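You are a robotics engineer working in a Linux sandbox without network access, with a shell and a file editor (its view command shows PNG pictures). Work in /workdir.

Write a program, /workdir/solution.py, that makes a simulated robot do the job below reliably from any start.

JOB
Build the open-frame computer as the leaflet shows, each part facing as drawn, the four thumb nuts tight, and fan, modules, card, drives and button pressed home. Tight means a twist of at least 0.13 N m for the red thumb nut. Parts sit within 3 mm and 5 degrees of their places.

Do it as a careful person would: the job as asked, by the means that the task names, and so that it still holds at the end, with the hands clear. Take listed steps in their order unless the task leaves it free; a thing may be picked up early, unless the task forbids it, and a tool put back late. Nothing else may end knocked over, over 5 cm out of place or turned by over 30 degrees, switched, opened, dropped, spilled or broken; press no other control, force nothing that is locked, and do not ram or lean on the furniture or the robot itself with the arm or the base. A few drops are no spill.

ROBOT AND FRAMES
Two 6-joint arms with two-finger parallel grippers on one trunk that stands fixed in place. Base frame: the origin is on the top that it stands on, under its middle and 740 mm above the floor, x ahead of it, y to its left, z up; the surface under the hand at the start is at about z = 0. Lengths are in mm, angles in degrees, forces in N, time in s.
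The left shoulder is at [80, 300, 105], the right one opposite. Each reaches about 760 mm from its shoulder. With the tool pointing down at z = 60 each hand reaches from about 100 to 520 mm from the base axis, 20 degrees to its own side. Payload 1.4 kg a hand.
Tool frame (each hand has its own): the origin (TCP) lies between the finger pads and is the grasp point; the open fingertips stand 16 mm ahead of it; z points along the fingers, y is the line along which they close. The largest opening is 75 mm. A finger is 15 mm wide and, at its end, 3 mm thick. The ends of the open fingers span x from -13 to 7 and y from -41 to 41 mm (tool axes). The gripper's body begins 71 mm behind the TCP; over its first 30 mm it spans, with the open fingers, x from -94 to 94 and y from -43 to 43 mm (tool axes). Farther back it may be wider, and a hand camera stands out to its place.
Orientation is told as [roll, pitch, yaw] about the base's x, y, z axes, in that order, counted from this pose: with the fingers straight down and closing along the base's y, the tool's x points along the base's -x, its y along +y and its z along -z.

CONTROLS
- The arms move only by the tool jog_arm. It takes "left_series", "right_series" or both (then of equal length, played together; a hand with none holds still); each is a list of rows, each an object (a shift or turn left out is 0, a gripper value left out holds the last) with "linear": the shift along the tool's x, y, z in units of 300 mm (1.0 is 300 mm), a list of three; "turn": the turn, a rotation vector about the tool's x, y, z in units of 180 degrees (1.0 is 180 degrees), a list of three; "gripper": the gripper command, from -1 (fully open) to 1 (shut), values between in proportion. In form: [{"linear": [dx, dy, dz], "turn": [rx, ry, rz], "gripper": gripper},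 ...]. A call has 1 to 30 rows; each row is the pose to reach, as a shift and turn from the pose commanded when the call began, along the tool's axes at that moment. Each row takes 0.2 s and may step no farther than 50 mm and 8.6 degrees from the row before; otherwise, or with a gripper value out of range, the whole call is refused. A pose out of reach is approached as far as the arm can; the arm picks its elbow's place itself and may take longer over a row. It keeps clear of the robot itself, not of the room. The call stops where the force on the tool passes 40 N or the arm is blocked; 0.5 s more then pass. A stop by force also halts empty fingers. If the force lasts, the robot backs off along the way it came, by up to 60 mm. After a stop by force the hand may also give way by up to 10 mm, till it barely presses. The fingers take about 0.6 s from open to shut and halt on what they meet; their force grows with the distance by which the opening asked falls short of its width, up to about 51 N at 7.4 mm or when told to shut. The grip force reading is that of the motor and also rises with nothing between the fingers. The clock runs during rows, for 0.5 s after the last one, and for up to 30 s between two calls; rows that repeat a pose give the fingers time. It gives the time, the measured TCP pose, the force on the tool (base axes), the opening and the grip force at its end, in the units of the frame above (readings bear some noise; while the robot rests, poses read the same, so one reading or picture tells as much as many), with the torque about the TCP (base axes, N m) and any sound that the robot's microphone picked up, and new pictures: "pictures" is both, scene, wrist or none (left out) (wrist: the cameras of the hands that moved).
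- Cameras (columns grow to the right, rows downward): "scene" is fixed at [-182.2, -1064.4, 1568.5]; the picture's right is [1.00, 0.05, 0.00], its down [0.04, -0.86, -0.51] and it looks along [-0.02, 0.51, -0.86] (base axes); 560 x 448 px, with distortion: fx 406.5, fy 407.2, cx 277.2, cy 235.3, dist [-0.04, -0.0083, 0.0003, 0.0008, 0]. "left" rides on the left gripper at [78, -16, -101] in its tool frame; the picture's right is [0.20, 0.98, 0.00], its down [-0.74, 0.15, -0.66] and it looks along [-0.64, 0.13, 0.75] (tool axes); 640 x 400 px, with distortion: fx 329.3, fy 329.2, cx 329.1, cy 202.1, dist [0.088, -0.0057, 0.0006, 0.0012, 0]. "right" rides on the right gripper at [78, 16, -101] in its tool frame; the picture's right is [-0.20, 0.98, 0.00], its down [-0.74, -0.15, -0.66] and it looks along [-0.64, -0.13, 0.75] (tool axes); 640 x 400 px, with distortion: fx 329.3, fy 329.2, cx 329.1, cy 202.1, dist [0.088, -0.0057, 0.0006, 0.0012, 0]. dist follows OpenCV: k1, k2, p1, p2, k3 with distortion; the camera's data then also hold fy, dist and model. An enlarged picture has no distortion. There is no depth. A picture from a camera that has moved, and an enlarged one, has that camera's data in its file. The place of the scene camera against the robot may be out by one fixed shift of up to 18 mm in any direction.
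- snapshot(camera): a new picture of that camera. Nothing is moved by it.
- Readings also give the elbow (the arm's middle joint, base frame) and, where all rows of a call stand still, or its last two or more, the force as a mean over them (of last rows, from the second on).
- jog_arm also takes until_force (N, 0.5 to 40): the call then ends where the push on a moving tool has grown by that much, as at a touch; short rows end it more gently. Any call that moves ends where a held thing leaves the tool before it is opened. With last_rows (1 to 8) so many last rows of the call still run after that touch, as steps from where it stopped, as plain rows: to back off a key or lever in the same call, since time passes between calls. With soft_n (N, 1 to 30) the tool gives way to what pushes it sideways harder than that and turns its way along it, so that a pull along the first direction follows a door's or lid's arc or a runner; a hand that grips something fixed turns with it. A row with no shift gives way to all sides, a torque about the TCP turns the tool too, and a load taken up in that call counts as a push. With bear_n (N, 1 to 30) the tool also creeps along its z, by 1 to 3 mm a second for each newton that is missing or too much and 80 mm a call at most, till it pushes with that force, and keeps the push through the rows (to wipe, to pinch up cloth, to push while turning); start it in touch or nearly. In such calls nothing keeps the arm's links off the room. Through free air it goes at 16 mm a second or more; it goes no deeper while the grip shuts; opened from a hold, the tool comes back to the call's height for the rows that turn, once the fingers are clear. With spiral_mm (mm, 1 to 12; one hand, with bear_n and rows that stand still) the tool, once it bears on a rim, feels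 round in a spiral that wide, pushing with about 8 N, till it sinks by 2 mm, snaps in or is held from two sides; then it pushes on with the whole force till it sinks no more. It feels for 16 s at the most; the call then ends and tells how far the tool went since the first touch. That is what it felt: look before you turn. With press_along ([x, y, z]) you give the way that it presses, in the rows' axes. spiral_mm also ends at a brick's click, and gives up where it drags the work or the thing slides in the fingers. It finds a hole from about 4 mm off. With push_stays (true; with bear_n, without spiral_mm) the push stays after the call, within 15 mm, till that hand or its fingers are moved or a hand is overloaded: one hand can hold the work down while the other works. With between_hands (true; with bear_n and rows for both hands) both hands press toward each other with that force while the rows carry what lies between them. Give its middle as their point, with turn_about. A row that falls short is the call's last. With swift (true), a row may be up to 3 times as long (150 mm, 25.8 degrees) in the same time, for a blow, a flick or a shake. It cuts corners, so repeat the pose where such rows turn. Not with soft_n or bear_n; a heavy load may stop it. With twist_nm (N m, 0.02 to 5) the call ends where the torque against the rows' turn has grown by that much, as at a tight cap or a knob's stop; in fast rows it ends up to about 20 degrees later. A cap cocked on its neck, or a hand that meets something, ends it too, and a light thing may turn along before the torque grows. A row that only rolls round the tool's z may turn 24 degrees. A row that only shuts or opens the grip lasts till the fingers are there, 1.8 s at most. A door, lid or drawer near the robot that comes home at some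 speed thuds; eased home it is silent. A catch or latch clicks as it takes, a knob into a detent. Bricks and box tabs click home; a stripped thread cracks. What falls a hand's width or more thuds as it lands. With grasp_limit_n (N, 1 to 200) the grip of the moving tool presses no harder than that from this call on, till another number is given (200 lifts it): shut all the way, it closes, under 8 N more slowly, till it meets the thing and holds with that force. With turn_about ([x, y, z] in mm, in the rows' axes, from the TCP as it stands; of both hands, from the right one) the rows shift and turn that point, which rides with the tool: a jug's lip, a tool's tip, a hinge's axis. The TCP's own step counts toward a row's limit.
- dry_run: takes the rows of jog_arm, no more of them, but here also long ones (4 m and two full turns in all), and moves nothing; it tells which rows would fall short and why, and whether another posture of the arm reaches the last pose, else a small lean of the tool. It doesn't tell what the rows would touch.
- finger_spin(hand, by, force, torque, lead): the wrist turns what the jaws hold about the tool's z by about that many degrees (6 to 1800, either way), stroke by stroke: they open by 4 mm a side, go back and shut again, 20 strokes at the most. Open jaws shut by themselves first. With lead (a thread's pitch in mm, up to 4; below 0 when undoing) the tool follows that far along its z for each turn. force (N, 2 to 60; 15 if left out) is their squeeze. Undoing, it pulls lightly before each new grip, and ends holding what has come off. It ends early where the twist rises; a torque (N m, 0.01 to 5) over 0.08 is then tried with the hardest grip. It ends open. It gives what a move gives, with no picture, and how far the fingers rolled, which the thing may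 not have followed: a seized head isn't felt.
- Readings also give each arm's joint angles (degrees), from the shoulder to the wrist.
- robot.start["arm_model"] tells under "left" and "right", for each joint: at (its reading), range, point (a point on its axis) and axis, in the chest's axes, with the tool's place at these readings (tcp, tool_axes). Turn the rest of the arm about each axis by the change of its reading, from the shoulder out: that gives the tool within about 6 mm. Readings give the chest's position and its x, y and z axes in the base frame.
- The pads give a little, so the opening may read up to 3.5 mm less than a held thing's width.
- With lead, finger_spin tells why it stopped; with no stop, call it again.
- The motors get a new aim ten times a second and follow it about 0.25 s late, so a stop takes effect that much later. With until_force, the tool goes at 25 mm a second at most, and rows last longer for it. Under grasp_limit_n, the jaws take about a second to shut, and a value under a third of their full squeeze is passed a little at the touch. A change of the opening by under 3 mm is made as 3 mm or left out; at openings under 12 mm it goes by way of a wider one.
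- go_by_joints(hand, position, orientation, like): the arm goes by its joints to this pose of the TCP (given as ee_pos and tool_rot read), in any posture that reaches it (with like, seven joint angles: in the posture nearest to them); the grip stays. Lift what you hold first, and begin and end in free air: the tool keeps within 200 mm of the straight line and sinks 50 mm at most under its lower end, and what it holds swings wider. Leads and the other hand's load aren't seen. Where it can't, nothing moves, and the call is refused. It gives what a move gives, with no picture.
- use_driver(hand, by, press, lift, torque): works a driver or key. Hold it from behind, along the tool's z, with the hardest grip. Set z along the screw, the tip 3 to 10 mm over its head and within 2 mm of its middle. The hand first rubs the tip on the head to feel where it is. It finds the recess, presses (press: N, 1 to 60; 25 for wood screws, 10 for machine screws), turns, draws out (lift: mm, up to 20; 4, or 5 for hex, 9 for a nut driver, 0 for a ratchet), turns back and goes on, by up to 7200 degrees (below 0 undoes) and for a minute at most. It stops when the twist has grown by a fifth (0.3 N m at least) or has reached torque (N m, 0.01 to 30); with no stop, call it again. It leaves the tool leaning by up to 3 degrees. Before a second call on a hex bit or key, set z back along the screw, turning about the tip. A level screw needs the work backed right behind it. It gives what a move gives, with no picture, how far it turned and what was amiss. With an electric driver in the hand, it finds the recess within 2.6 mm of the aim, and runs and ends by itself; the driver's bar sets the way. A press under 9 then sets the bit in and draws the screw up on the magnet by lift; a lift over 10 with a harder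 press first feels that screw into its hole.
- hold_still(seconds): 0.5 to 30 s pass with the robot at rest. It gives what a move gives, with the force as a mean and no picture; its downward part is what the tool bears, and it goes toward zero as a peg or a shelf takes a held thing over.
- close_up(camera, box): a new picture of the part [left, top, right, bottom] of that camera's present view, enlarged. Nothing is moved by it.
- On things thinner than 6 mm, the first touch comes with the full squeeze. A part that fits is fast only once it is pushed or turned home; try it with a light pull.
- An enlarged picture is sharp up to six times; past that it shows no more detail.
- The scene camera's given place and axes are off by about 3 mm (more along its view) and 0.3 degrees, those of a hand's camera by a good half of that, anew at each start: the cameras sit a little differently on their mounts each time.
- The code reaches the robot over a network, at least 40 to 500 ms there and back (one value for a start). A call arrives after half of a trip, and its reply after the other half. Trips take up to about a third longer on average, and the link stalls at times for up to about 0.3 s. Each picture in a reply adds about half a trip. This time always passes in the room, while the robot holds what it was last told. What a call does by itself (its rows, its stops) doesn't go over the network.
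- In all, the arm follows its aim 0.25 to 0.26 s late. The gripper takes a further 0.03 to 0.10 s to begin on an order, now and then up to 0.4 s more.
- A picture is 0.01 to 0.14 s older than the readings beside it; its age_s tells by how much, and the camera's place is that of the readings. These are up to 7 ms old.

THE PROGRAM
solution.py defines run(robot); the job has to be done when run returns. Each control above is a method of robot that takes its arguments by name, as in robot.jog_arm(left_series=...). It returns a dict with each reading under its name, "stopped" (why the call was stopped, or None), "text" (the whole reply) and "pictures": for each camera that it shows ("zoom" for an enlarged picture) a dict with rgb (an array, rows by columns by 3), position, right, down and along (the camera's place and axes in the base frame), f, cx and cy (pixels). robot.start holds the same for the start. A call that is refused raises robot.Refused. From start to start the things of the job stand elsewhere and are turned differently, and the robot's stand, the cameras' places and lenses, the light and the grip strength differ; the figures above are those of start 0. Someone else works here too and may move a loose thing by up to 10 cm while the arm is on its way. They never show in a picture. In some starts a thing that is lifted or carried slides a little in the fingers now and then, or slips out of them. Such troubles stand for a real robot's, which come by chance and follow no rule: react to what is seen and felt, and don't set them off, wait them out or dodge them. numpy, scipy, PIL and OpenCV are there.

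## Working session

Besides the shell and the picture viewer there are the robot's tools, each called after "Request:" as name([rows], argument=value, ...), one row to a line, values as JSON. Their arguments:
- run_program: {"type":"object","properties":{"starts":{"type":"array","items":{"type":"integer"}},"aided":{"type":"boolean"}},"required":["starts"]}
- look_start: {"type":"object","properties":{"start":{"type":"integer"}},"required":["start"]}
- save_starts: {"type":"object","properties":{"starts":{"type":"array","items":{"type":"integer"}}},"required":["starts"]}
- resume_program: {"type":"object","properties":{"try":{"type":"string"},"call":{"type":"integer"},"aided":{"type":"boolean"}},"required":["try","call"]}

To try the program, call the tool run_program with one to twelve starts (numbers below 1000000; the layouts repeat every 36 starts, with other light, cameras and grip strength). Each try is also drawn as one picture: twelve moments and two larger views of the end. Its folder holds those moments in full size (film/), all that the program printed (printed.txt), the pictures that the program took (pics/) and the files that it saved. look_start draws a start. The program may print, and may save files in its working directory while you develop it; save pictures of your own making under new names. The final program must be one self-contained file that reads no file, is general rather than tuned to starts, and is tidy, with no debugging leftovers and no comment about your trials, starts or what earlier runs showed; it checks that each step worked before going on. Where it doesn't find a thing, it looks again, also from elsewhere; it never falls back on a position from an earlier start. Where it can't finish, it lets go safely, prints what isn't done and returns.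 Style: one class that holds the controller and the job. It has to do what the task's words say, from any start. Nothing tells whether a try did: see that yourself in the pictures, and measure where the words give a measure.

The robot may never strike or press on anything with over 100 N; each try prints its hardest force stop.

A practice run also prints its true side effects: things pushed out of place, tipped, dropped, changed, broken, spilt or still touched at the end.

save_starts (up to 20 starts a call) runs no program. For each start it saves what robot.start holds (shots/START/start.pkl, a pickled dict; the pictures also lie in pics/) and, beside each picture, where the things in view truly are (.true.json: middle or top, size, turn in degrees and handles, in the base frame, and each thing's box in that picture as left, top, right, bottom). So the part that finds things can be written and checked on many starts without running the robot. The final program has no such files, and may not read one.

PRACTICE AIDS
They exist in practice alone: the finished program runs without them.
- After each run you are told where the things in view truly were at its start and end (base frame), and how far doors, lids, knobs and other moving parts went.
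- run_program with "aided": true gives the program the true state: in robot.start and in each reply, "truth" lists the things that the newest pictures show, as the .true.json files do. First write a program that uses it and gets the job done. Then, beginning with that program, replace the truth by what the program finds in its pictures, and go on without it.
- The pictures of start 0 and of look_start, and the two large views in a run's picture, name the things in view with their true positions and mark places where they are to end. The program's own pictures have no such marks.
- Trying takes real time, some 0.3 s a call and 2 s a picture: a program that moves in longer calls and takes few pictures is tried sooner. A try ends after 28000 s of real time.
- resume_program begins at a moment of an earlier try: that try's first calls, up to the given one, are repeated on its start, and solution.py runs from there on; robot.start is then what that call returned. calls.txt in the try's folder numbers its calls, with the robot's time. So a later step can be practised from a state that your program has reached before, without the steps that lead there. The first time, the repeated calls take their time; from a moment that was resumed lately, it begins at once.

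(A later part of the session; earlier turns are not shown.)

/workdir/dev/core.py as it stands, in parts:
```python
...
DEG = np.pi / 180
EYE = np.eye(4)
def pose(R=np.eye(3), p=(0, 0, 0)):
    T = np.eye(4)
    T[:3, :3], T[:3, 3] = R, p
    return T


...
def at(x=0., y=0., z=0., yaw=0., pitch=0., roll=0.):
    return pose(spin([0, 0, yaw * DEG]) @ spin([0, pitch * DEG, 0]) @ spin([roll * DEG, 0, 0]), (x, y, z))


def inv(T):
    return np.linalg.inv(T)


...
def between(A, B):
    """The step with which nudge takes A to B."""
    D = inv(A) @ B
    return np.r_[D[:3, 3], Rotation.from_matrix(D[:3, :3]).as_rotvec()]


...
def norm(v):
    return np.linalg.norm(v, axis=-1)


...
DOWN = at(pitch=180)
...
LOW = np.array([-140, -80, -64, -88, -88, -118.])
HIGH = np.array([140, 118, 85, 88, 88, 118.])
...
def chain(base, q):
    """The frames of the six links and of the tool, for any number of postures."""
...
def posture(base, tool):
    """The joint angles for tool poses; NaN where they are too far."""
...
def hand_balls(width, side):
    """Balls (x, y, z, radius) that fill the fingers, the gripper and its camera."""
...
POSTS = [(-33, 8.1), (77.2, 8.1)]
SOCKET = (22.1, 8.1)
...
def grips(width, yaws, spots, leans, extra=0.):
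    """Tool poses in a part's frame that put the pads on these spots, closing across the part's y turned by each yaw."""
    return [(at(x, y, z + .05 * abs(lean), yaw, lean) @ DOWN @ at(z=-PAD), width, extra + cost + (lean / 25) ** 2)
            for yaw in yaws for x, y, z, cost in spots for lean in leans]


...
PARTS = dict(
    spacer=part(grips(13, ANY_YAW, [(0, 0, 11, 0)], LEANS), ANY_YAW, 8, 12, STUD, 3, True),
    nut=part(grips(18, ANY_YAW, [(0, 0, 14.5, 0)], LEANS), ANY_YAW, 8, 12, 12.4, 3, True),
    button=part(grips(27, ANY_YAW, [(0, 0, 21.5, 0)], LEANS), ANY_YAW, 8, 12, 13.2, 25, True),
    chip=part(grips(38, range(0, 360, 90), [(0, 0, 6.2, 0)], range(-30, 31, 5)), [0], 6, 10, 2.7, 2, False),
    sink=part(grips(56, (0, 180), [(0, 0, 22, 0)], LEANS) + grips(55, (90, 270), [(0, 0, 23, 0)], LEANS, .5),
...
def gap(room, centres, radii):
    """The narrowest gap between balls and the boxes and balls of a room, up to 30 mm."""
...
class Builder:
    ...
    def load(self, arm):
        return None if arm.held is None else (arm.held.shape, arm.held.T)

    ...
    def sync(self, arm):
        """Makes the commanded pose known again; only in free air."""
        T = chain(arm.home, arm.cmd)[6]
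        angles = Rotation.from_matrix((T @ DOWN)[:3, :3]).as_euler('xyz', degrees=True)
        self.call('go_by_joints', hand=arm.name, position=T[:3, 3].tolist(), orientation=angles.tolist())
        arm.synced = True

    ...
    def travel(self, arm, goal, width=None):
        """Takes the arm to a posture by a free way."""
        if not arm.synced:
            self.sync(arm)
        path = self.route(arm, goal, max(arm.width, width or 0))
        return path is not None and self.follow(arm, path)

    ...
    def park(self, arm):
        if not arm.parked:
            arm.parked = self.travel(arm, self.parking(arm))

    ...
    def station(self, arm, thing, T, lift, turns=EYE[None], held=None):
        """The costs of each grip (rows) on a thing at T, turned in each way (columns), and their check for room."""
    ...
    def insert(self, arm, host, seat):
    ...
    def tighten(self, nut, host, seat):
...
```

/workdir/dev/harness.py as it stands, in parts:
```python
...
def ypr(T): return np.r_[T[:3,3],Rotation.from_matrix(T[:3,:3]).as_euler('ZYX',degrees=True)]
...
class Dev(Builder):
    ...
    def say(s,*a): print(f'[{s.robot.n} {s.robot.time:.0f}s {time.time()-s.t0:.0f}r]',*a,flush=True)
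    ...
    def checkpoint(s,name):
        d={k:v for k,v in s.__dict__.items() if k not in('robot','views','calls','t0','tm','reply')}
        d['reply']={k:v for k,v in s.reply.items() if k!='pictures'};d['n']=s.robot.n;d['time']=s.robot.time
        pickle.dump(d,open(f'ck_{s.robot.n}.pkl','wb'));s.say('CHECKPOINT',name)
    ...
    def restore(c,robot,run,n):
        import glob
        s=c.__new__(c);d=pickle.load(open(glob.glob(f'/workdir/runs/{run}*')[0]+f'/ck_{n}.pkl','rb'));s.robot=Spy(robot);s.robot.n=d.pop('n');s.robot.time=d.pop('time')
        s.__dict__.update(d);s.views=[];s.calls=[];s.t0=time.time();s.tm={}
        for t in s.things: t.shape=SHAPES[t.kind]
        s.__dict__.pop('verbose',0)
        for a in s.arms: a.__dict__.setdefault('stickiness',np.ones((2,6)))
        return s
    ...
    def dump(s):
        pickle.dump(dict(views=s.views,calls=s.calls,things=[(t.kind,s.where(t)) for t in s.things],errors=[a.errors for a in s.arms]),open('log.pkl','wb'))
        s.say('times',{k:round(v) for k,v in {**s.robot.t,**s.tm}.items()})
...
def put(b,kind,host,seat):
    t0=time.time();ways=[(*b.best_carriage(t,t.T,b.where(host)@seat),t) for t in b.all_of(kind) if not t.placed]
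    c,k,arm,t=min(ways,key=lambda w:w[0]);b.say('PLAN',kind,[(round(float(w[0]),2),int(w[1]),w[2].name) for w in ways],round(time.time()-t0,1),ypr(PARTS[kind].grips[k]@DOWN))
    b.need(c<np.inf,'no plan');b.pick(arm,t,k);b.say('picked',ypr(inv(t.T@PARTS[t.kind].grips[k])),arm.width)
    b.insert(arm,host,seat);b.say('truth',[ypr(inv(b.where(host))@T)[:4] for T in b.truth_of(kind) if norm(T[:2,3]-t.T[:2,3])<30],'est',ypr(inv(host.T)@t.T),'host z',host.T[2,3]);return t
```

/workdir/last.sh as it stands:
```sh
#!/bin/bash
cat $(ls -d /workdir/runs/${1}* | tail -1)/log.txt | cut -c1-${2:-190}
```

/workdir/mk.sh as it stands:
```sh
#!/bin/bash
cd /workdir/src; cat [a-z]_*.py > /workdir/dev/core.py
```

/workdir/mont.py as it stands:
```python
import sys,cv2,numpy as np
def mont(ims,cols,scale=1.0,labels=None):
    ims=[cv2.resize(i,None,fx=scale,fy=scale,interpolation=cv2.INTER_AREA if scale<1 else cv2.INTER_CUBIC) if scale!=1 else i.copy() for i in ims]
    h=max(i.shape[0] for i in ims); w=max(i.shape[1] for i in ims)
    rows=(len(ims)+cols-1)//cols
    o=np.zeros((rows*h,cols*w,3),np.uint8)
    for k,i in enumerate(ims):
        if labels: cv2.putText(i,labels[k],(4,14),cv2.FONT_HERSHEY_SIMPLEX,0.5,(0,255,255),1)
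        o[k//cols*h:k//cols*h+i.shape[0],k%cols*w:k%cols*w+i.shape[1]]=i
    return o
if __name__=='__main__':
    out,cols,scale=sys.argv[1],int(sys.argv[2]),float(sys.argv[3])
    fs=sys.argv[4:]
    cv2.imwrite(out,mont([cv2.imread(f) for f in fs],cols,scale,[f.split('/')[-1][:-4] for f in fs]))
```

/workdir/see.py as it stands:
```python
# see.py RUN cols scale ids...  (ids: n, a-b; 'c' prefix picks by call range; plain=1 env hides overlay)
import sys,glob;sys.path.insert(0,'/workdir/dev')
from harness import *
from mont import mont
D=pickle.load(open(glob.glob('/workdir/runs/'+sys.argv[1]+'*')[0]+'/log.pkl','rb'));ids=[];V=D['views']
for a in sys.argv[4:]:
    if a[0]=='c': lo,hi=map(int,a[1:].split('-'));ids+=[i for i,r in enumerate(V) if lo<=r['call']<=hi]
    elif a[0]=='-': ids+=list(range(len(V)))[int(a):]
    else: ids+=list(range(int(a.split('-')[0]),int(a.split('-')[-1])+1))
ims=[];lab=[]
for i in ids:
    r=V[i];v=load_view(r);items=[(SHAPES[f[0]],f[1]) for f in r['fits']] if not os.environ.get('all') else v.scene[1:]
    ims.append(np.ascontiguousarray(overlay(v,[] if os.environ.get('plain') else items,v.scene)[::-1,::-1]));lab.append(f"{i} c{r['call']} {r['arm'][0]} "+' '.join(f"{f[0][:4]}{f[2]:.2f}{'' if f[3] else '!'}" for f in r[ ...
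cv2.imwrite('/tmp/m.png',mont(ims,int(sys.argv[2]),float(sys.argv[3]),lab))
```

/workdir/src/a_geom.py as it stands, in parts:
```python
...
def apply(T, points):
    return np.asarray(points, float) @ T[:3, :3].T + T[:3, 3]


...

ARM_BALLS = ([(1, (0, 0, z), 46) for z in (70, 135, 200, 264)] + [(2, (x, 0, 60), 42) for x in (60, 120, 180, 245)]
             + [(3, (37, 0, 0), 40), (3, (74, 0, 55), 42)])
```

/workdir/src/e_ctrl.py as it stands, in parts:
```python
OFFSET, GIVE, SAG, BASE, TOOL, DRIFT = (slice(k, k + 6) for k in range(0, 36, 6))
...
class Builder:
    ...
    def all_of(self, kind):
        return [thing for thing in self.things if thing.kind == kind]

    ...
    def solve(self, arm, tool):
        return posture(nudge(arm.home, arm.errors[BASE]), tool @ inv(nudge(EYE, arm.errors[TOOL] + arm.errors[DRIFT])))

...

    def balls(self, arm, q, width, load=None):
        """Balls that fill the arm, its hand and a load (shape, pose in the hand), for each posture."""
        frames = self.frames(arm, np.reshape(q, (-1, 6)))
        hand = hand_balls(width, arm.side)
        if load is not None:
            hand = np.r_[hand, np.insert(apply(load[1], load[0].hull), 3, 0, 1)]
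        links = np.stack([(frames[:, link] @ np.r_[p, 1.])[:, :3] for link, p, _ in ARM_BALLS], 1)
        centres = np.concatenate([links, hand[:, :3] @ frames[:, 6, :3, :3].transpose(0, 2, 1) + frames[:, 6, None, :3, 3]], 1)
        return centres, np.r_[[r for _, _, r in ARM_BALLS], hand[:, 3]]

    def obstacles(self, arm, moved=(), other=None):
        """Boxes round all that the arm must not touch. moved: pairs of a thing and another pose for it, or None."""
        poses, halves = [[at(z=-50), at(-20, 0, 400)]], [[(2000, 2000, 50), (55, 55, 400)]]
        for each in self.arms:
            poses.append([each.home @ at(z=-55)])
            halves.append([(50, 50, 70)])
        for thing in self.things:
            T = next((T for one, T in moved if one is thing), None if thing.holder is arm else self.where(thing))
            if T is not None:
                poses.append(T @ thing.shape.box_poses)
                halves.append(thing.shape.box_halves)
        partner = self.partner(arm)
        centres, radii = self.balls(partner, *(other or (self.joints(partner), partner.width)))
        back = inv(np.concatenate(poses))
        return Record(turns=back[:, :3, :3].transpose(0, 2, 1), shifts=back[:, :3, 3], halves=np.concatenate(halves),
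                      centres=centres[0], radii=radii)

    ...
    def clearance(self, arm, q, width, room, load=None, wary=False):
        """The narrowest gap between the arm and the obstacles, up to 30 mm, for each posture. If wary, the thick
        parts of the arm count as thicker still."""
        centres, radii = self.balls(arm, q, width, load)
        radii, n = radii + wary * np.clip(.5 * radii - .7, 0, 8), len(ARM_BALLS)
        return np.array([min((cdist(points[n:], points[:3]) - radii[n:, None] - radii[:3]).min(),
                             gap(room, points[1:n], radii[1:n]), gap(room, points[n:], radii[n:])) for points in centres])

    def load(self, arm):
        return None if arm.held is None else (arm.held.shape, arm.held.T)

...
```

Request:
resume_program(try="027_start21", call=593, aided=true)

```text
start 21: the program crashed; ended at 1083 s after 21 calls; force stops 0; side effects: none; picture: runs/028_start21/film.png
truly, at the start (base frame, mm): open frame middle [304.0, 52.0, 23.0], turned -88.0 degrees; green motherboard middle [305.0, 353.0, 36.0], turned -89.0 degrees; white spacer middle [496.0, -165.0, 8.0], turned 57.0 degrees; white spacer middle [415.0, -162.0, 8.0], turned 138.0 degrees; red thumb nut middle [393.0, -204.0, 10.0], turned -73.0 degrees; red thumb nut middle [389.0, -319.0, 10.0], turned -37.0 degrees; heat sink fan middle [272.0, 607.0, 8.0], turned 88.0 degrees; ram module middle [529.0, 335.0, 21.0], turned -121.0 degrees; ram module middle [562.0, 315.0, 21.0], turned -121.0 degrees; graphics card middle [280.0, -466.0, 42.0], turned -117.0 degrees; solid-state drive middle [409.0, 527.0, 54.0], turned -111.0 degrees; solid-state drive middle [423.0, 565.0, 54.0], turned -111.0 degrees; start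 button middle [483.0, -120.0, 12.0], turned 91.0 degrees; module stand middle [546.0, 325.0, 5.0], turned -121.0 degrees; card stand middle [283.0, -469.0, 8.0], turned -117.0 degrees; drive stand middle [416.0, 546.0, 11.0], turned -111.0 degrees
truly, at the end (base frame, mm): open frame middle [304.0, 52.0, 23.0], turned -88.0 degrees; green motherboard middle [302.0, 104.0, 48.0], turned -88.0 degrees; cpu chip middle [311.0, 83.0, 39.0], turned -88.0 degrees; heat sink middle [179.0, -282.0, 18.0], turned 96.0 degrees; red thumb nut middle [435.0, 70.0, 10.0], turned -36.0 degrees; red thumb nut middle [382.0, 12.0, 44.0], turned -167.0 degrees; red thumb nut middle [389.0, -319.0, 10.0], turned -37.0 degrees; heat sink fan middle [272.0, 607.0, 8.0], turned 88.0 degrees; ram module middle [529.0, 335.0, 21.0], turned -121.0 degrees; ram module middle [562.0, 315.0, 21.0], turned -121.0 degrees; graphics card middle [280.0, -466.0, 42.0], turned -117.0 degrees; start button middle [483.0, -120.0, 12.0], turned 91.0 degrees; chip stand middle [283.0, -230.0, 7.0], turned -76.0 degrees; card stand middle [283.0, -469.0, 8.0], turned -117.0 degrees; motherboard rest middle [305.0, 353.0, 10.0], turned -89.0 degrees; drive stand middle [416.0, 546.0, 11.0], turned -111.0 degrees
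Traceback (most recent call last):
  File "solution.py", line 7, in run
    t=put(b,'sink',bo,at(*SOCKET,7.4));b.checkpoint('sink')
  File "/workdir/dev/harness.py", line 97, in put
    b.need(c<np.inf,'no plan');b.pick(arm,t,k);b.say('picked',ypr(inv(t.T@PARTS[t.kind].grips[k])),arm.width)
                               ~~~~~~^^^^^^^^^
  File "/workdir/dev/core.py", line 1068, in pick
    self.need(abs(arm.width - part.widths[k] + 1.5) < 3.5, 'the fingers missed it')
    ~~~~~~~~~^^^^^^^^^^^^^^^^^^^^^^^^^^^^^^^^^^^^^^^^^^^^^^^^^^^^^^^^^^^^^^^^^^^^^^
  File "/workdir/dev/core.py", line 1080, in need
    raise RuntimeError(trouble)
RuntimeError: the fingers missed it
```

```bash
cd /workdir; ./last.sh 028 150 | grep -v '] stroke \['
```

```text
[593 1056s 0r] PLAN sink [(9.99, 18, 'right')] 0.2 [  1.56  -0.    31.36 180.   -10.     0.  ]
  # 599 right hand out of reach, approached as far as the arm can: row 1 (row 1: the arm would meet the robot's body; short by 10.0 mm and 1.0 degrees
  # 600 right hand out of reach, approached as far as the arm can: row 1 (row 1: the arm would meet the robot's body; short by 4.0 mm and 2.0 degrees)
  # 601 right hand out of reach, approached as far as the arm can: row 1 (row 1: the arm would meet the robot's body; short by 10.0 mm and 1.0 degrees
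  # 602 right hand out of reach, approached as far as the arm can: row 1 (row 1: the arm would meet the robot's body; short by 10.0 mm and 2.0 degrees
  # 603 right hand out of reach, approached as far as the arm can: row 1 (row 1: the arm would meet the robot's body; short by 11.0 mm and 2.0 degrees
  # 604 right hand out of reach, approached as far as the arm can: row 1 (row 1: the arm would meet the robot's body; short by 10.0 mm and 2.0 degrees
  # 605 right hand out of reach, approached as far as the arm can: row 1 (row 1: the arm would meet the robot's body; short by 11.0 mm and 2.0 degrees
  # 606 right hand out of reach, approached as far as the arm can: row 3 (row 3: the arm would meet the robot's body; short by 6.0 mm and 0.0 degrees)
  # 608 right hand out of reach, approached as far as the arm can: row 1 (row 1: the arm would meet the robot's body; short by 7.0 mm and 3.0 degrees)
  # 609 right hand out of reach, approached as far as the arm can: row 1 (row 1: the arm would meet the robot's body; short by 9.0 mm and 1.0 degrees)
  # 610 right hand out of reach, approached as far as the arm can: row 1 (row 1: the arm would meet the robot's body; short by 8.0 mm and 2.0 degrees)
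  # 611 right hand out of reach, approached as far as the arm can: row 1 (row 1: the arm would meet the robot's body; short by 8.0 mm and 2.0 degrees)
  # 612 right hand out of reach, approached as far as the arm can: row 1 (row 1: the arm would meet the robot's body; short by 9.0 mm and 2.0 degrees)
  # 613 right hand out of reach, approached as far as the arm can: row 1 (row 1: the arm would meet the robot's body; short by 10.0 mm and 2.0 degrees
[614 1083s 9r] times {'jog_arm': 5, 'snapshot': 1, 'close_up': 1, 'route': 0, 'fit': 1}
```

```bash
cd /workdir; cat > solution.py <<'E'
import sys; sys.path.insert(0,'/workdir/dev')
from harness import *
def run(robot):
    b=Dev.restore(robot,'027_start21',593);b.cheat=True;b.verbose=0
    arm=b.arms[1];rng=np.random.default_rng(1);out=[]
    b.park(b.arms[0]);b.travel(arm,np.array([0,-10,20,75,0,0.]));b.sync(arm);O=chain(arm.home,arm.cmd)[6]
    def row(T): s=between(O,T);return dict(linear=(s[:3]/300).tolist(),turn=(s[3:]/np.pi).tolist())
    t0=time.time()
    while time.time()-t0<200 and len(out)<500:
        az=rng.uniform(-30,30);T=arm.home@at(yaw=az)@at(rng.uniform(60,140),0,rng.uniform(-95,-40),rng.uniform(-115,115),rng.uniform(-35,35))@DOWN
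        u=np.array([np.cos(az*DEG),np.sin(az*DEG),0]);Ts=np.array([pose(p=u*d)@T for d in (110,55,0)]);q=posture(arm.home,Ts)
        if not (np.nan_to_num(np.minimum(q-LOW,HIGH-q),nan=-1).min()>3): continue
        r=robot.dry_run(right_series=[row(x) for x in Ts]);out.append((T,u,r['text']))
    pickle.dump(out,open('dry.pkl','wb'));b.say(len(out))
    for o in out[:8]: b.say(o[2])
E
```

```text
(no output)
```

Request:
resume_program(try="027_start21", call=593, aided=true)

```text
start 21: the program ran to its end; ended at 1096 s after 503 calls; force stops 0; side effects: none; picture: runs/029_start21/film.png
truly, at the start (base frame, mm): open frame middle [304.0, 52.0, 23.0], turned -88.0 degrees; green motherboard middle [305.0, 353.0, 36.0], turned -89.0 degrees; white spacer middle [496.0, -165.0, 8.0], turned 57.0 degrees; white spacer middle [415.0, -162.0, 8.0], turned 138.0 degrees; red thumb nut middle [393.0, -204.0, 10.0], turned -73.0 degrees; red thumb nut middle [389.0, -319.0, 10.0], turned -37.0 degrees; heat sink fan middle [272.0, 607.0, 8.0], turned 88.0 degrees; ram module middle [529.0, 335.0, 21.0], turned -121.0 degrees; ram module middle [562.0, 315.0, 21.0], turned -121.0 degrees; graphics card middle [280.0, -466.0, 42.0], turned -117.0 degrees; solid-state drive middle [409.0, 527.0, 54.0], turned -111.0 degrees; solid-state drive middle [423.0, 565.0, 54.0], turned -111.0 degrees; start button middle [483.0, -120.0, 12.0], turned 91.0 degrees; module stand middle [546.0, 325.0, 5.0], turned -121.0 degrees; card stand middle [283.0, -469.0, 8.0], turned -117.0 degrees; drive stand middle [416.0, 546.0, 11.0], turned -111.0 degrees
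truly, at the end (base frame, mm): open frame middle [304.0, 52.0, 23.0], turned -88.0 degrees; green motherboard middle [302.0, 104.0, 48.0], turned -88.0 degrees; white spacer middle [382.0, 207.0, 24.0], turned 76.0 degrees; cpu chip middle [311.0, 83.0, 39.0], turned -88.0 degrees; heat sink middle [179.0, -282.0, 18.0], turned 96.0 degrees; red thumb nut middle [382.0, 12.0, 44.0], turned -167.0 degrees; red thumb nut middle [222.0, 196.0, 44.0], turned -42.0 degrees; red thumb nut middle [389.0, -319.0, 10.0], turned -37.0 degrees; heat sink fan middle [272.0, 607.0, 8.0], turned 88.0 degrees; ram module middle [529.0, 335.0, 21.0], turned -121.0 degrees; ram module middle [562.0, 315.0, 21.0], turned -121.0 degrees; graphics card middle [280.0, -466.0, 42.0], turned -117.0 degrees; start button middle [483.0, -120.0, 12.0], turned 91.0 degrees; chip stand middle [283.0, -230.0, 7.0], turned -76.0 degrees; card stand middle [283.0, -469.0, 8.0], turned -117.0 degrees; motherboard rest middle [305.0, 353.0, 10.0], turned -89.0 degrees
```

```bash
cd /workdir; ./last.sh 029 400
```

```text
[596 1069s 46r] 500
[596 1069s 46r] every row is in reach
[596 1069s 46r] right hand would fall short: row 2, 3 (row 2: the arm would meet the robot's body; short by 27.0 mm and 0.0 degrees; no clear posture reaches the last pose from here)
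[596 1069s 46r] right hand would fall short: row 3 (row 3: the arm would meet the robot's body; short by 19.0 mm and 0.0 degrees; no clear posture reaches the last pose from here; it does with the tool turned by [-30.0, 4.0, 0.0] degrees about the base axes)
[596 1069s 46r] right hand would fall short: row 3 (row 3: the arm would meet the robot's body; short by 54.0 mm and 0.0 degrees; no clear posture reaches the last pose from here)
[596 1069s 46r] right hand would fall short: row 2, 3 (row 2: the arm would meet the robot's body; short by 10.0 mm and 0.0 degrees; no clear posture reaches the last pose from here)
[596 1069s 46r] every row is in reach
[596 1069s 46r] right hand would fall short: row 3 (row 3: the arm would meet the robot's body; short by 40.0 mm and 0.0 degrees; no clear posture reaches the last pose from here)
[596 1069s 46r] every row is in reach
```

```bash
cd /workdir; cat > /tmp/a.py <<'E'
import sys,re,glob; sys.path.insert(0,'/workdir/dev')
from harness import *
from scipy.optimize import least_squares
D=pickle.load(open(glob.glob('runs/029*')[0]+'/dry.pkl','rb'));home=at(60,-300,105);B=[];OK=[]
for T,u,t in D:
    m=re.search(r"\(row (\d): the arm would meet the robot's body; short by ([\d.]+) mm and ([\d.]+)",t)
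    if m and m[1]!='1': B.append(inv(home)@pose(p=u*(float(m[2])+(55 if m[1]=='2' else 0)))@T)
    elif 'every' in t: OK.append(inv(home)@T)
B=np.array(B);OK=np.array(OK);print(len(B),len(OK))
H=hand_balls(50,-1)
def dist(Ts,kind):
    P=H[:,:3]@Ts[:,:3,:3].transpose(0,2,1)+Ts[:,None,:3,3];q=posture(EYE,Ts);F=chain(EYE,q)
    def seg(a,b):
        a=a[:,None];d=(b[:,None]-a);t=np.clip(((P-a)*d).sum(-1)/(d*d).sum(-1),0,1);return norm(P-a-t[...,None]*d)-H[:,3]
    z=np.zeros((len(Ts),3))
    return seg(z+[0,0,-105],z+[0,0,-50]),seg(F[:,1,:3,3]-20*F[:,1,:3,1],F[:,1,:3,3]+20*F[:,1,:3,1]),seg(F[:,1,:3,3],F[:,2,:3,3])
for nm,X in (('bound',B),('ok',OK)):
    d=dist(X,0);m=np.stack([x.min(1) for x in d],1);print(nm,np.percentile(m,[0,5,25,50,75,95,100],axis=0).T, np.percentile(m.min(1),[0,5,25,50,75,95,100]))
d=dist(B,0);m=np.stack([x.min(1) for x in d],1);a=np.stack([x.argmin(1) for x in d],1);q=posture(EYE,B)
for i in np.argsort(q[:,5])[::8]: print(q[i].round(),ypr(B[i]@DOWN)[:3].round(),m[i].round(),H[a[i,m[i].argmin()]].round())
E
python /tmp/a.py
```

```text
320 165
bound [[ 41.25  59.07  70.41  75.27  82.42  97.25 108.55]
 [ 20.38  25.24  37.52  43.4   47.69  54.83  75.69]
 [ 25.69  33.29  40.48  44.39  47.63  51.78  78.74]] [20.38 25.24 35.49 41.87 45.78 50.68 70.5 ]
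ok [[ 50.    64.22  79.67  90.18 101.1  114.06 123.3 ]
 [ 24.    33.12  47.78  55.2   68.59  88.13 106.79]
 [ 27.85  36.92  47.53  54.65  63.65  80.88  93.4 ]] [24.   31.14 44.7  50.92 59.14 78.31 91.3 ]
[  11.  -30.   58.   67.   16. -109.] [122.  29. -79.] [76. 41. 46.] [-71.  38. -64.  15.]
[ 24. -32.  59.  65.  10. -98.] [121.  36. -79.] [75. 44. 45.] [-74.  36. -88.  23.]
[  8. -33.  60.  63.   1. -90.] [125. -23. -79.] [73. 42. 42.] [-44.  36. -88.  23.]
[ 27. -34.  57.  67.   3. -85.] [122.  22. -63.] [79. 46. 48.] [-14.  36. -88.  23.]
[-25. -41.  65.  59.  28. -76.] [121. -10. -86.] [63. 29. 32.] [-14.  36. -88.  23.]
[-42. -41.  55.  66.  28. -71.] [120. -52. -42.] [90. 46. 53.] [  78.   16. -103.   25.]
[ 15. -28.  60.  64. -12. -66.] [112. -45. -71.] [69. 35. 41.] [-14.  36. -88.  23.]
[ 18. -40.  58.  61.  20. -62.] [113.  58. -60.] [85. 42. 49.] [  78.   16. -103.   25.]
[  1. -44.  57.  63.  22. -57.] [122.  30. -49.] [75. 28. 45.] [  78.   16. -103.   25.]
[ 44. -20.  59.  65. -18. -52.] [117.  -5. -68.] [68. 36. 42.] [ -7.  38. -64.  15.]
[ 59. -13.  56.  65. -22. -47.] [121.  22. -63.] [75. 43. 50.] [ -7.  38. -64.  15.]
[ 13. -21.  55.  64.  -7. -42.] [107. -25. -69.] [75. 50. 51.] [ -7.  38. -64.  15.]
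[ 20. -28.  58.  46.   9. -34.] [149.  58. -84.] [65. 27. 39.] [  78.   16. -103.   25.]
[ 41. -14.  56.  60.  -7. -31.] [ 97.  26. -87.] [73. 27. 37.] [  78.   16. -103.   25.]
[ 61.  -7.  50.  73. -15. -28.] [ 90.  33. -49.] [66. 47. 45.] [  78.   16. -103.   25.]
[ 28.  -3.  51.  71. -15. -25.] [ 91. -21. -60.] [63. 51. 39.] [  78.   16. -103.   25.]
[ 37. -16.  46.  64.  -2. -23.] [121.  63. -54.] [103.  47.  42.] [  78.   16. -103.   25.]
[ -6. -20.  54.  40.   6. -21.] [193. -17. -82.] [77. 45. 48.] [  78.   16. -103.   25.]
[-15. -16.  43.  68.  -1. -15.] [119. -49. -41.] [109.  54.  33.] [  78.   16. -103.   25.]
[ -9.   4.  43.  66.  -5. -12.] [111. -42. -79.] [99. 53. 37.] [  78.   16. -103.   25.]
[-0. -3. 42. 69. -3. -8.] [118. -14. -59.] [105.  59.  33.] [  78.   16. -103.   25.]
[-16. -18.  47.  51.   0.  -2.] [170. -50. -61.] [90. 44. 45.] [  78.   16. -103.   25.]
[28. -7. 48. 50.  0.  1.] [145.  79. -93.] [84. 44. 46.] [  78.   16. -103.   25.]
[ 25. -17.  52.  45.  -1.   6.] [162.  78. -82.] [81. 42. 47.] [  78.   16. -103.   25.]
[-23. -39.  63.  32.  -8.  12.] [179. -91. -64.] [70. 45. 51.] [  78.   16. -103.   25.]
[-19. -32.  56.  56.  -4.  20.] [123. -38. -65.] [75. 22. 38.] [  78.   16. -103.   25.]
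[-52.  -2.  47.  76.  16.  24.] [ 94. -19. -43.] [65. 49. 53.] [ -4. -34. -34.  10.]
[  2. -27.  60.  59.   1.  29.] [ 90.  27. -86.] [69. 34. 47.] [  78.   16. -103.   25.]
[ 18. -50.  69.  50. -15.  34.] [122.  20. -90.] [51. 31. 42.] [  78.   16. -103.   25.]
[-39. -15.  52.  70.  15.  39.] [109.   1. -54.] [75. 46. 49.] [ -7. -37. -49.  14.]
[-16. -16.  61.  58.  13.  47.] [101.  44. -92.] [64. 44. 45.] [-14. -36. -88.  23.]
[ -6. -36.  62.  57. -10.  51.] [117.  -7. -83.] [73. 43. 44.] [-14. -36. -88.  23.]
[-18. -31.  62.  56.  -5.  54.] [115. -14. -90.] [70. 44. 44.] [-14. -36. -88.  23.]
[-52. -22.  58.  66.  19.  58.] [124. -14. -60.] [74. 39. 46.] [ -7. -38. -64.  15.]
[  6. -35.  57.  63. -11.  62.] [122.  18. -64.] [82. 50. 50.] [-14. -36. -88.  23.]
[ -6. -34.  58.  62. -10.  70.] [123.  -1. -70.] [78. 48. 48.] [-14. -36. -88.  23.]
[ 14. -33.  60.  61.  -4.  75.] [105.  57. -81.] [71. 40. 42.] [-14. -36. -88.  23.]
[ 35. -37.  56.  68. -30.  84.] [125.  32. -53.] [84. 45. 48.] [ -7. -38. -64.  15.]
[ -1. -33.  61.  62.  -5.  93.] [123.  28. -85.] [72. 42. 42.] [-44. -36. -88.  23.]
[ 20. -32.  58.  68. -18. 100.] [116.  30. -73.] [75. 43. 46.] [-50. -38. -64.  15.]
```

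```bash
cd /workdir; python - <<'E'
p='src/e_ctrl.py';s=open(p).read()
old=s[s.index("    def balls("):s.index("    def obstacles(")]
new='''    def balls(self, arm, q, width, load=None):
        """Balls that fill the arm, its hand and a load (shape, pose in the hand) for each posture, their radii, and
        the gap that the robot itself sees between that hand and its upper arm."""
        q, hand = np.reshape(q, (-1, 6)), hand_balls(width, arm.side)
        if load is not None:
            hand = np.r_[hand, np.insert(apply(load[1], load[0].hull), 3, 0, 1)]
        frames, told = self.frames(arm, q), chain(EYE, q - arm.errors[OFFSET])
        links = np.stack([(frames[:, link] @ np.r_[p, 1.])[:, :3] for link, p, _ in ARM_BALLS], 1)
        X = apply(inv(told[:, 1]) @ told[:, 6], hand[:, :3])
        own = (norm(X - np.clip(X, 0, [0, 0, 264])) - hand[:, 3]).min(1) - 49
        return np.concatenate([links, apply(frames[:, 6], hand[:, :3])], 1), np.r_[[r for _, _, r in ARM_BALLS], hand[:, 3]], own

'''
s=s.replace(old,new)
s=s.replace("""            poses.append([each.home @ at(z=-55)])
            halves.append([(50, 50, 70)])""","""            poses.append([each.home @ at(z=-70), each.home @ at(z=-100)])
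            halves.append([(38, 38, 35), (38, 102, 12)])""")
s=s.replace("centres, radii = self.balls(partner,","centres, radii, _ = self.balls(partner,")
old=s[s.index("        centres, radii = self.balls(arm, q, width, load)"):s.index("    def load(self")]
new='''        centres, radii, own = self.balls(arm, q, width, load)
        radii, n = radii + wary * np.clip(.5 * radii - .7, 0, 8), len(ARM_BALLS)
        return np.minimum(2 * own, [min(gap(room, points[2:n], radii[2:n]), gap(room, points[n:], radii[n:])) for points in centres])

'''
s=s.replace(old,new)
open(p,'w').write(s)
p='src/a_geom.py';s=open(p).read()
s=s.replace("for z in (70, 135, 200, 264)]","for z in (0, 70, 135, 200, 264)]")
s=s.replace("""    return np.asarray(points, float) @ T[:3, :3].T + T[:3, 3]""","""    shift = T[..., :3, 3]
    return np.asarray(points, float) @ np.swapaxes(T[..., :3, :3], -1, -2) + (shift if T.ndim == 2 else shift[:, None])""")
open(p,'w').write(s)
E
./mk.sh; cat > solution.py <<'E'
import sys; sys.path.insert(0,'/workdir/dev')
from harness import *
def run(robot):
    b=Dev.restore(robot,'027_start21',593);b.cheat=True;b.verbose=0
    try:
        fr=b.all_of('frame')[0];bo=b.all_of('board')[0]
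        t=put(b,'sink',bo,at(*SOCKET,7.4));b.checkpoint('sink')
        for p in POSTS:
            S=at(*p,12.6);PARTS['nut'].mouth=14
            t=put(b,'nut',bo,S);b.checkpoint('nut on');b.tighten(t,bo,S);b.checkpoint('nut')
    finally: b.dump()
E
cat > /tmp/a.py <<'E'
import sys; sys.path.insert(0,'/workdir/dev')
from harness import *
class R: start={};Refused=Exception
so=sys.stdout;import os;os.chdir('/tmp')
b=Dev.restore(R,'027_start21',593);sys.stdout=so
t=b.all_of('sink')[0];bo=b.all_of('board')[0];arm=b.arms[1];P=PARTS['sink']
tk,c=b.station(arm,t,t.T,17);pt,c2=b.station(arm,t,bo.T@at(*SOCKET,7.1),34,P.turns)
print(arm.errors[OFFSET])
for k in range(len(tk)):
    if tk[k,0]<np.inf: q=b.solve(arm,t.T@P.grips[k]);print(k,ypr(P.grips[k]@DOWN)[3:5],tk[k],pt[k].min(),q.round(), c(k,0),b.balls(arm,q,72)[2])
E
python /tmp/a.py
```

```text
[-0.27  0.5   0.54  1.95  1.17 -2.45]
4 [  0. -20.] [0.98] 0.12058274475149217 [ -1. -34.  59.  70.  20. -97.] inf [-14.65]
5 [  0. -10.] [0.57] 1.3230872231017066 [ 15. -36.  59.  66.  11. -81.] inf [-15.17]
6 [ 0. -0.] [0.43] inf [ 29. -32.  59.  64.   1. -67.] inf [-13.]
7 [ 0. 10.] [0.4] inf [ 41. -25.  58.  64.  -7. -55.] inf [-8.35]
8 [ 0. 20.] [0.41] inf [ 49. -16.  56.  64. -13. -45.] inf [-1.71]
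9 [ 0. 30.] [0.47] inf [ 55.  -5.  54.  65. -18. -37.] 0.08454715688440316 [6.26]
10 [ 0. 40.] [0.56] inf [ 59.   6.  52.  66. -21. -30.] 0.09128768338254234 [4.94]
11 [ 0. 50.] [0.74] inf [ 62.  17.  49.  69. -24. -24.] inf [0.02]
12 [ 0. 60.] [1.05] inf [ 64.  29.  45.  71. -26. -18.] inf [-3.]
17 [180. -20.] [1.12] 0.12058274475149217 [ 17. -34.  59.  71. -19. 102.] inf [-15.84]
18 [180. -10.] [0.66] 1.3230872231017066 [  1. -37.  59.  68. -10.  85.] inf [-15.5]
19 [180.  -0.] [0.49] inf [-14. -34.  60.  65.  -0.  70.] inf [-14.77]
20 [180.  10.] [0.44] inf [-27. -27.  59.  64.   8.  57.] inf [-12.96]
21 [180.  20.] [0.44] inf [-36. -18.  58.  64.  14.  47.] inf [-8.56]
22 [180.  30.] [0.47] inf [-42.  -7.  56.  65.  19.  38.] inf [-2.13]
23 [180.  40.] [0.53] inf [-47.   5.  54.  66.  22.  31.] inf [5.73]
24 [180.  50.] [0.65] inf [-50.  17.  51.  68.  25.  25.] inf [14.42]
25 [180.  60.] [0.87] inf [-52.  28.  48.  70.  27.  19.] inf [23.49]
42 [-90. -30.] [0.58] 0.0938463540812458 [  8. -65.  68.  59.  -1.   2.] inf [-38.21]
43 [-90. -20.] [0.18] 0.36305713292883696 [  7. -50.  64.  57.   0.   2.] inf [-49.13]
44 [-90. -10.] [0.18] 1.9069573055707094 [  7. -36.  59.  58.   0.   1.] inf [-47.82]
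45 [-90.  -0.] [0.23] inf [  7. -23.  54.  60.   1.   1.] inf [-35.69]
46 [-90.  10.] [0.33] inf [  7. -11.  49.  63.   1.   1.] inf [-21.17]
47 [-90.  20.] [0.56] 1.5887033374140827 [ 7.  1. 44. 67.  1.  1.] inf [-8.07]
48 [-90.  30.] [1.] 1.1946378065505936 [ 7. 11. 39. 71.  1.  1.] 0.23775697918281405 [2.59]
49 [-90.  40.] [1.9] 1.012807048976437 [ 7. 22. 34. 76.  1.  0.] 0.9672322237996217 [10.52]
```

Request:
resume_program(try="027_start21", call=593, aided=true)

```text
start 21: the program ran to its end; ended at 1706 s after 386 calls; force stops 0; side effects: none; picture: runs/030_start21/film.png
truly, at the start (base frame, mm): open frame middle [304.0, 52.0, 23.0], turned -88.0 degrees; green motherboard middle [305.0, 353.0, 36.0], turned -89.0 degrees; white spacer middle [496.0, -165.0, 8.0], turned 57.0 degrees; white spacer middle [415.0, -162.0, 8.0], turned 138.0 degrees; red thumb nut middle [393.0, -204.0, 10.0], turned -73.0 degrees; red thumb nut middle [389.0, -319.0, 10.0], turned -37.0 degrees; heat sink fan middle [272.0, 607.0, 8.0], turned 88.0 degrees; ram module middle [529.0, 335.0, 21.0], turned -121.0 degrees; ram module middle [562.0, 315.0, 21.0], turned -121.0 degrees; graphics card middle [280.0, -466.0, 42.0], turned -117.0 degrees; solid-state drive middle [409.0, 527.0, 54.0], turned -111.0 degrees; solid-state drive middle [423.0, 565.0, 54.0], turned -111.0 degrees; start button middle [483.0, -120.0, 12.0], turned 91.0 degrees; module stand middle [546.0, 325.0, 5.0], turned -121.0 degrees; card stand middle [283.0, -469.0, 8.0], turned -117.0 degrees; drive stand middle [416.0, 546.0, 11.0], turned -111.0 degrees
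truly, at the end (base frame, mm): open frame middle [303.0, 52.0, 23.0], turned -88.0 degrees; green motherboard middle [301.0, 104.0, 48.0], turned -88.0 degrees; white spacer middle [382.0, 207.0, 24.0], turned 77.0 degrees; white spacer middle [382.0, 13.0, 24.0], turned -11.0 degrees; white spacer middle [227.0, 8.0, 24.0], turned -177.0 degrees; white spacer middle [222.0, 196.0, 24.0], turned -130.0 degrees; cpu chip middle [310.0, 83.0, 39.0], turned -88.0 degrees; heat sink middle [310.0, 83.0, 59.0], turned -89.0 degrees; red thumb nut middle [308.0, 138.0, 58.0], turned -152.0 degrees; red thumb nut middle [382.0, 13.0, 44.0], turned -167.0 degrees; red thumb nut middle [222.0, 196.0, 44.0], turned -42.0 degrees; red thumb nut middle [312.0, 28.0, 58.0], turned 41.0 degrees; heat sink fan middle [272.0, 607.0, 8.0], turned 88.0 degrees; ram module middle [529.0, 335.0, 21.0], turned -121.0 degrees; ram module middle [562.0, 315.0, 21.0], turned -121.0 degrees; graphics card middle [280.0, -466.0, 42.0], turned -117.0 degrees
```

```bash
cd /workdir; ./last.sh 030 150 | grep -v '] stroke \['
```

```text
[593 1056s 0r] PLAN sink [(4.46, 48, 'right')] 0.1 [ -0.    -4.5   32.29 -90.    30.     0.  ]
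[608 1084s 11r] picked [-1.01  0.47  0.74  0.1   1.16  0.36] 55.6
[616 1106s 26r]   hover sink [-0.09 -4.76  1.89 -1.09 -0.63  0.69] F [-0.4, -0.9, -2.1] w 55.6 v7
[640 1136s 47r]   settled sink [ 0.14 -2.52  2.34 -0.22 -0.24  0.12] F [0.1, -1.5, -2.8] w 55.6 v13
[641 1138s 48r]   dipped sink [-0.93 -1.21  0.97  0.09 -0.42  0.2 ] F [-0.8, -6.1, 2.4] w 55.6 v13
[643 1138s 52r]   seen sink [-1.98 -1.82  0.4  -0.1  -0.45  0.1 ] F [-0.8, -6.1, 2.4] w 55.6 v15
[644 1141s 53r]   hover sink [-0.92 -2.3   0.37 -0.16 -0.47  0.18] F [0.8, -1.4, -1.8] w 55.6 v15
[668 1170s 74r]   settled sink [-0.72 -2.32  0.84  0.04 -0.57  0.21] F [0.9, 0.3, -0.6] w 55.6 v21
[669 1172s 75r]   dipped sink [-1.62 -1.41  0.85  0.32 -0.4   0.29] F [-1.9, -3.9, 2.2] w 55.6 v21
[671 1172s 78r]   seen sink [-2.88 -2.    0.47  0.16 -0.5   0.2 ] F [-1.9, -3.9, 2.2] w 55.6 v23
[672 1175s 80r]   hover sink [ 1.36 -1.63  0.65 -0.66 -0.49 -0.04] F [0.4, 1.1, -2.2] w 55.6 v23
[696 1205s 100r]   settled sink [-0.45 -1.62  2.51  0.38 -0.46  0.24] F [0.3, -0.2, -1.6] w 55.6 v29
[697 1207s 101r]   dipped sink [-0.95 -1.38  1.13  0.41 -0.62  0.31] F [-2.2, -3.8, 3.1] w 55.6 v29
[699 1207s 104r]   seen sink [ -2.59  -1.58 -10.28  -1.3    1.23   2.78] F [-2.2, -3.8, 3.1] w 55.6 v31
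[700 1210s 106r]   down sink [ 0.89  1.97 -4.47 -0.02 -1.37  1.57] F [1.5, -5.2, -1.4] w 55.6 v31
[701 1212s 107r]   pressed sink [ 0.56  2.21 -4.86  0.1  -1.7   1.58] F [2.1, -5.2, 2.5] w 55.6 v31
[704 1213s 112r]   seen sink [-0.71  0.76  4.83  2.08 -3.24 -0.39] F [1.6, -7.2, -2.9] w 55.6 v33
[708 1219s 119r]   released sink [-1.    0.03  1.89  0.13 -0.43 -0.65] F [-0.9, -0.5, -0.9] w 70.6 v35
[708 1219s 119r] truth [array([21.6 ,  8.09,  7.12, -1.03])] est [21.1   8.13  9.29 -0.65 -0.43  0.13] host z 33.896388271447975
[708 1219s 119r] CHECKPOINT sink
[708 1219s 121r] PLAN nut [(1.14, 4, 'right'), (0.68, 5, 'left')] 2.4 [ -1.56   0.    23.86   0.   -10.     0.  ]
[722 1249s 132r] picked [-0.27  0.01 -0.04 -0.05 -0.02  0.27] 16.8
[729 1265s 143r]   hover nut [-0.27  1.62  4.69  0.13  0.22 -0.07] F [-0.5, -1.0, -0.8] w 16.8 v43
[739 1272s 150r]   settled nut [ 0.86  0.5   4.79 -0.12 -0.04  0.49] F [0.8, -1.0, -0.6] w 16.8 v49
[740 1274s 152r]   dipped nut [-0.95 -0.17 -8.18 -1.93  1.71  0.5 ] F [-3.0, 1.1, 0.8] w 17.0 v49
[742 1274s 154r]   seen nut [-0.58 -0.25 -7.98 -1.79  1.5   0.4 ] F [-3.0, 1.1, 0.8] w 17.0 v51
[743 1276s 155r]   down nut [-0.65 -0.22  5.69  0.28 -0.14  0.42] F [3.4, -1.5, 7.0] w 16.8 v51
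[744 1279s 157r]   pressed nut [-0.71  0.22  5.82  0.8  -0.45  0.16] F [1.1, -0.8, 7.9] w 16.7 v51
[747 1280s 160r]   seen nut [ 0.03  0.18  5.7   0.71 -0.46  0.07] F [2.1, -0.6, 6.3] w 16.7 v53
[751 1285s 163r]   released nut [-0.34  0.1   5.72  0.03  0.18  0.07] F [-0.2, -1.2, -1.1] w 33.7 v55
[751 1285s 163r] truth [array([-33.46,   8.03,  19.09,   0.97])] est [-33.34   8.2   18.32   0.07   0.18   0.03] host z 33.89747693087827
[751 1285s 163r] CHECKPOINT nut on
[751 1285s 164r] stroke left 200 35
[757 1302s 169r]   nut [-0.31  0.06  5.25 -0.    0.    0.  ] [array([-0.45, -0.07,  6.48,  0.97])]
[759 1304s 170r]   nut [-0.29  0.05  5.35 -0.   -0.    0.  ] [array([-0.45, -0.08,  6.49,  0.97])]
[775 1340s 190r]   nut [-0.29  0.01  4.07 -0.   -0.    0.  ] [array([ -0.44,  -0.08,   4.49, 111.97])]
[791 1376s 210r]   nut [-0.27  0.01  2.87 -0.   -0.    0.  ] [array([  -0.43,   -0.08,    3.49, -139.03])]
[807 1412s 231r]   nut [-0.26 -0.03  1.64 -0.   -0.    0.  ] [array([ -0.43,  -0.08,   2.49, -28.03])]
[810 1416s 233r]     0.03
[811 1417s 234r]     0.07
[812 1418s 235r]     0.07
[813 1419s 236r]     0.09
[814 1420s 237r]     0.04
[815 1420s 238r]     0.07
[816 1422s 239r]     0.07
[817 1423s 240r]     0.04
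[818 1424s 241r]     0.05
[819 1425s 241r]     0.05
[825 1436s 247r]     0.07
[826 1437s 248r]     0.04
[827 1438s 249r]     0.08
[828 1439s 250r]     0.06
[829 1440s 251r]     0.08
[830 1441s 252r]     0.02
[831 1442s 253r]     0.06
[832 1443s 254r]     0.11
[833 1444s 255r]     0.03
[834 1445s 256r]     0.08
[840 1457s 263r]     0.06
[841 1458s 264r]     0.02
[842 1459s 265r]     0.25
[843 1460s 266r]     0.48
[845 1461s 267r]   nut [-0.2  -0.02  1.08 -0.   -0.    0.  ] [array([ -0.43,  -0.08,   1.49, -64.03])]
[846 1463s 268r] CHECKPOINT nut
[846 1463s 269r] PLAN nut [(0.7, 5, 'right')] 1.1 [ -1.56   0.    23.86   0.   -10.     0.  ]
[862 1489s 278r] picked [ 0.93  0.01  0.8  -0.01  0.33  0.07] 16.7
[870 1507s 290r]   hover nut [ 1.44 -0.16  6.15  0.27  0.09  0.09] F [1.0, 2.2, 1.3] w 16.7 v69
[888 1526s 301r]   settled nut [ 1.01 -0.14  7.1  -0.07  0.31 -2.27] F [-0.5, -0.7, -1.0] w 16.7 v75
[889 1528s 302r]   dipped nut [-0.14  1.19 -9.1   1.25  2.24 -2.11] F [-3.2, -1.8, 0.1] w 16.8 v75
[891 1528s 304r]   seen nut [ 0.75  0.26 -9.62  1.25  1.98 -2.23] F [-3.2, -1.8, 0.1] w 16.8 v77
[892 1530s 305r]   down nut [-0.58 -0.42  4.74 -0.34  0.14 -0.27] F [3.6, 4.6, 5.1] w 16.7 v77
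[893 1532s 307r]   pressed nut [-0.35 -0.56  4.87 -0.63 -0.36  0.02] F [2.7, 4.1, 6.5] w 16.7 v77
[896 1533s 309r]   seen nut [ 0.24 -0.26  5.22 -0.32 -0.37  0.15] F [1.3, 1.1, 2.2] w 16.7 v79
[900 1537s 312r]   released nut [ 0.29 -0.08  5.34 -0.12  0.11  0.15] F [-0.5, -0.9, -1.6] w 33.7 v81
[900 1537s 312r] truth [array([ 76.66,   8.13,  19.12, 178.96])] est [  76.91    8.18   17.94 -179.85    0.11   -0.12] host z 33.92438146049786
[900 1537s 312r] CHECKPOINT nut on
[900 1537s 312r] stroke left 198 33
[906 1553s 317r]   nut [-0.04  0.08  5.74  0.01 -0.   -3.14] [array([ -0.53,   0.03,   6.52, 178.96])]
[908 1555s 318r]   nut [-0.11  0.07  5.53  0.01 -0.   -3.14] [array([ -0.54,   0.03,   6.52, 178.96])]
[924 1591s 337r]   nut [-0.12  0.06  4.46  0.01 -0.   -3.14] [array([ -0.54,   0.03,   4.52, -12.04])]
[940 1627s 355r]   nut [-0.13  0.04  3.46  0.01 -0.   -3.14] [array([ -0.54,   0.03,   3.52, 136.96])]
[956 1663s 374r]   nut [-0.14  0.03  2.5   0.01 -0.01 -3.14] [array([ -0.54,   0.03,   2.52, -58.04])]
[972 1698s 391r]   nut [-0.11  0.03  1.51  0.01 -0.01 -3.14] [array([ -0.54,   0.03,   1.52, 129.96])]
[975 1702s 393r]     0.1
[976 1702s 394r]     0.33
  # 977 left hand out of reach, approached as far as the arm can: row 1 (row 1: the arm can't take that pose from this posture; short by 0.0 mm and 3.
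[978 1704s 396r]   nut [-0.26  0.08  3.73  0.01 -0.01 -3.14] [array([ -0.54,   0.03,   1.53, 128.96])]
[979 1706s 396r] CHECKPOINT nut
[979 1706s 396r] times {'jog_arm': 271, 'snapshot': 7, 'close_up': 52, 'go_by_joints': 0, 'route': 2, 'fit': 50}
```

```bash
cd /workdir; python see.py 030 3 .72 1 3 6 7 8 9 31 34 35
```

```text
(no output)
```

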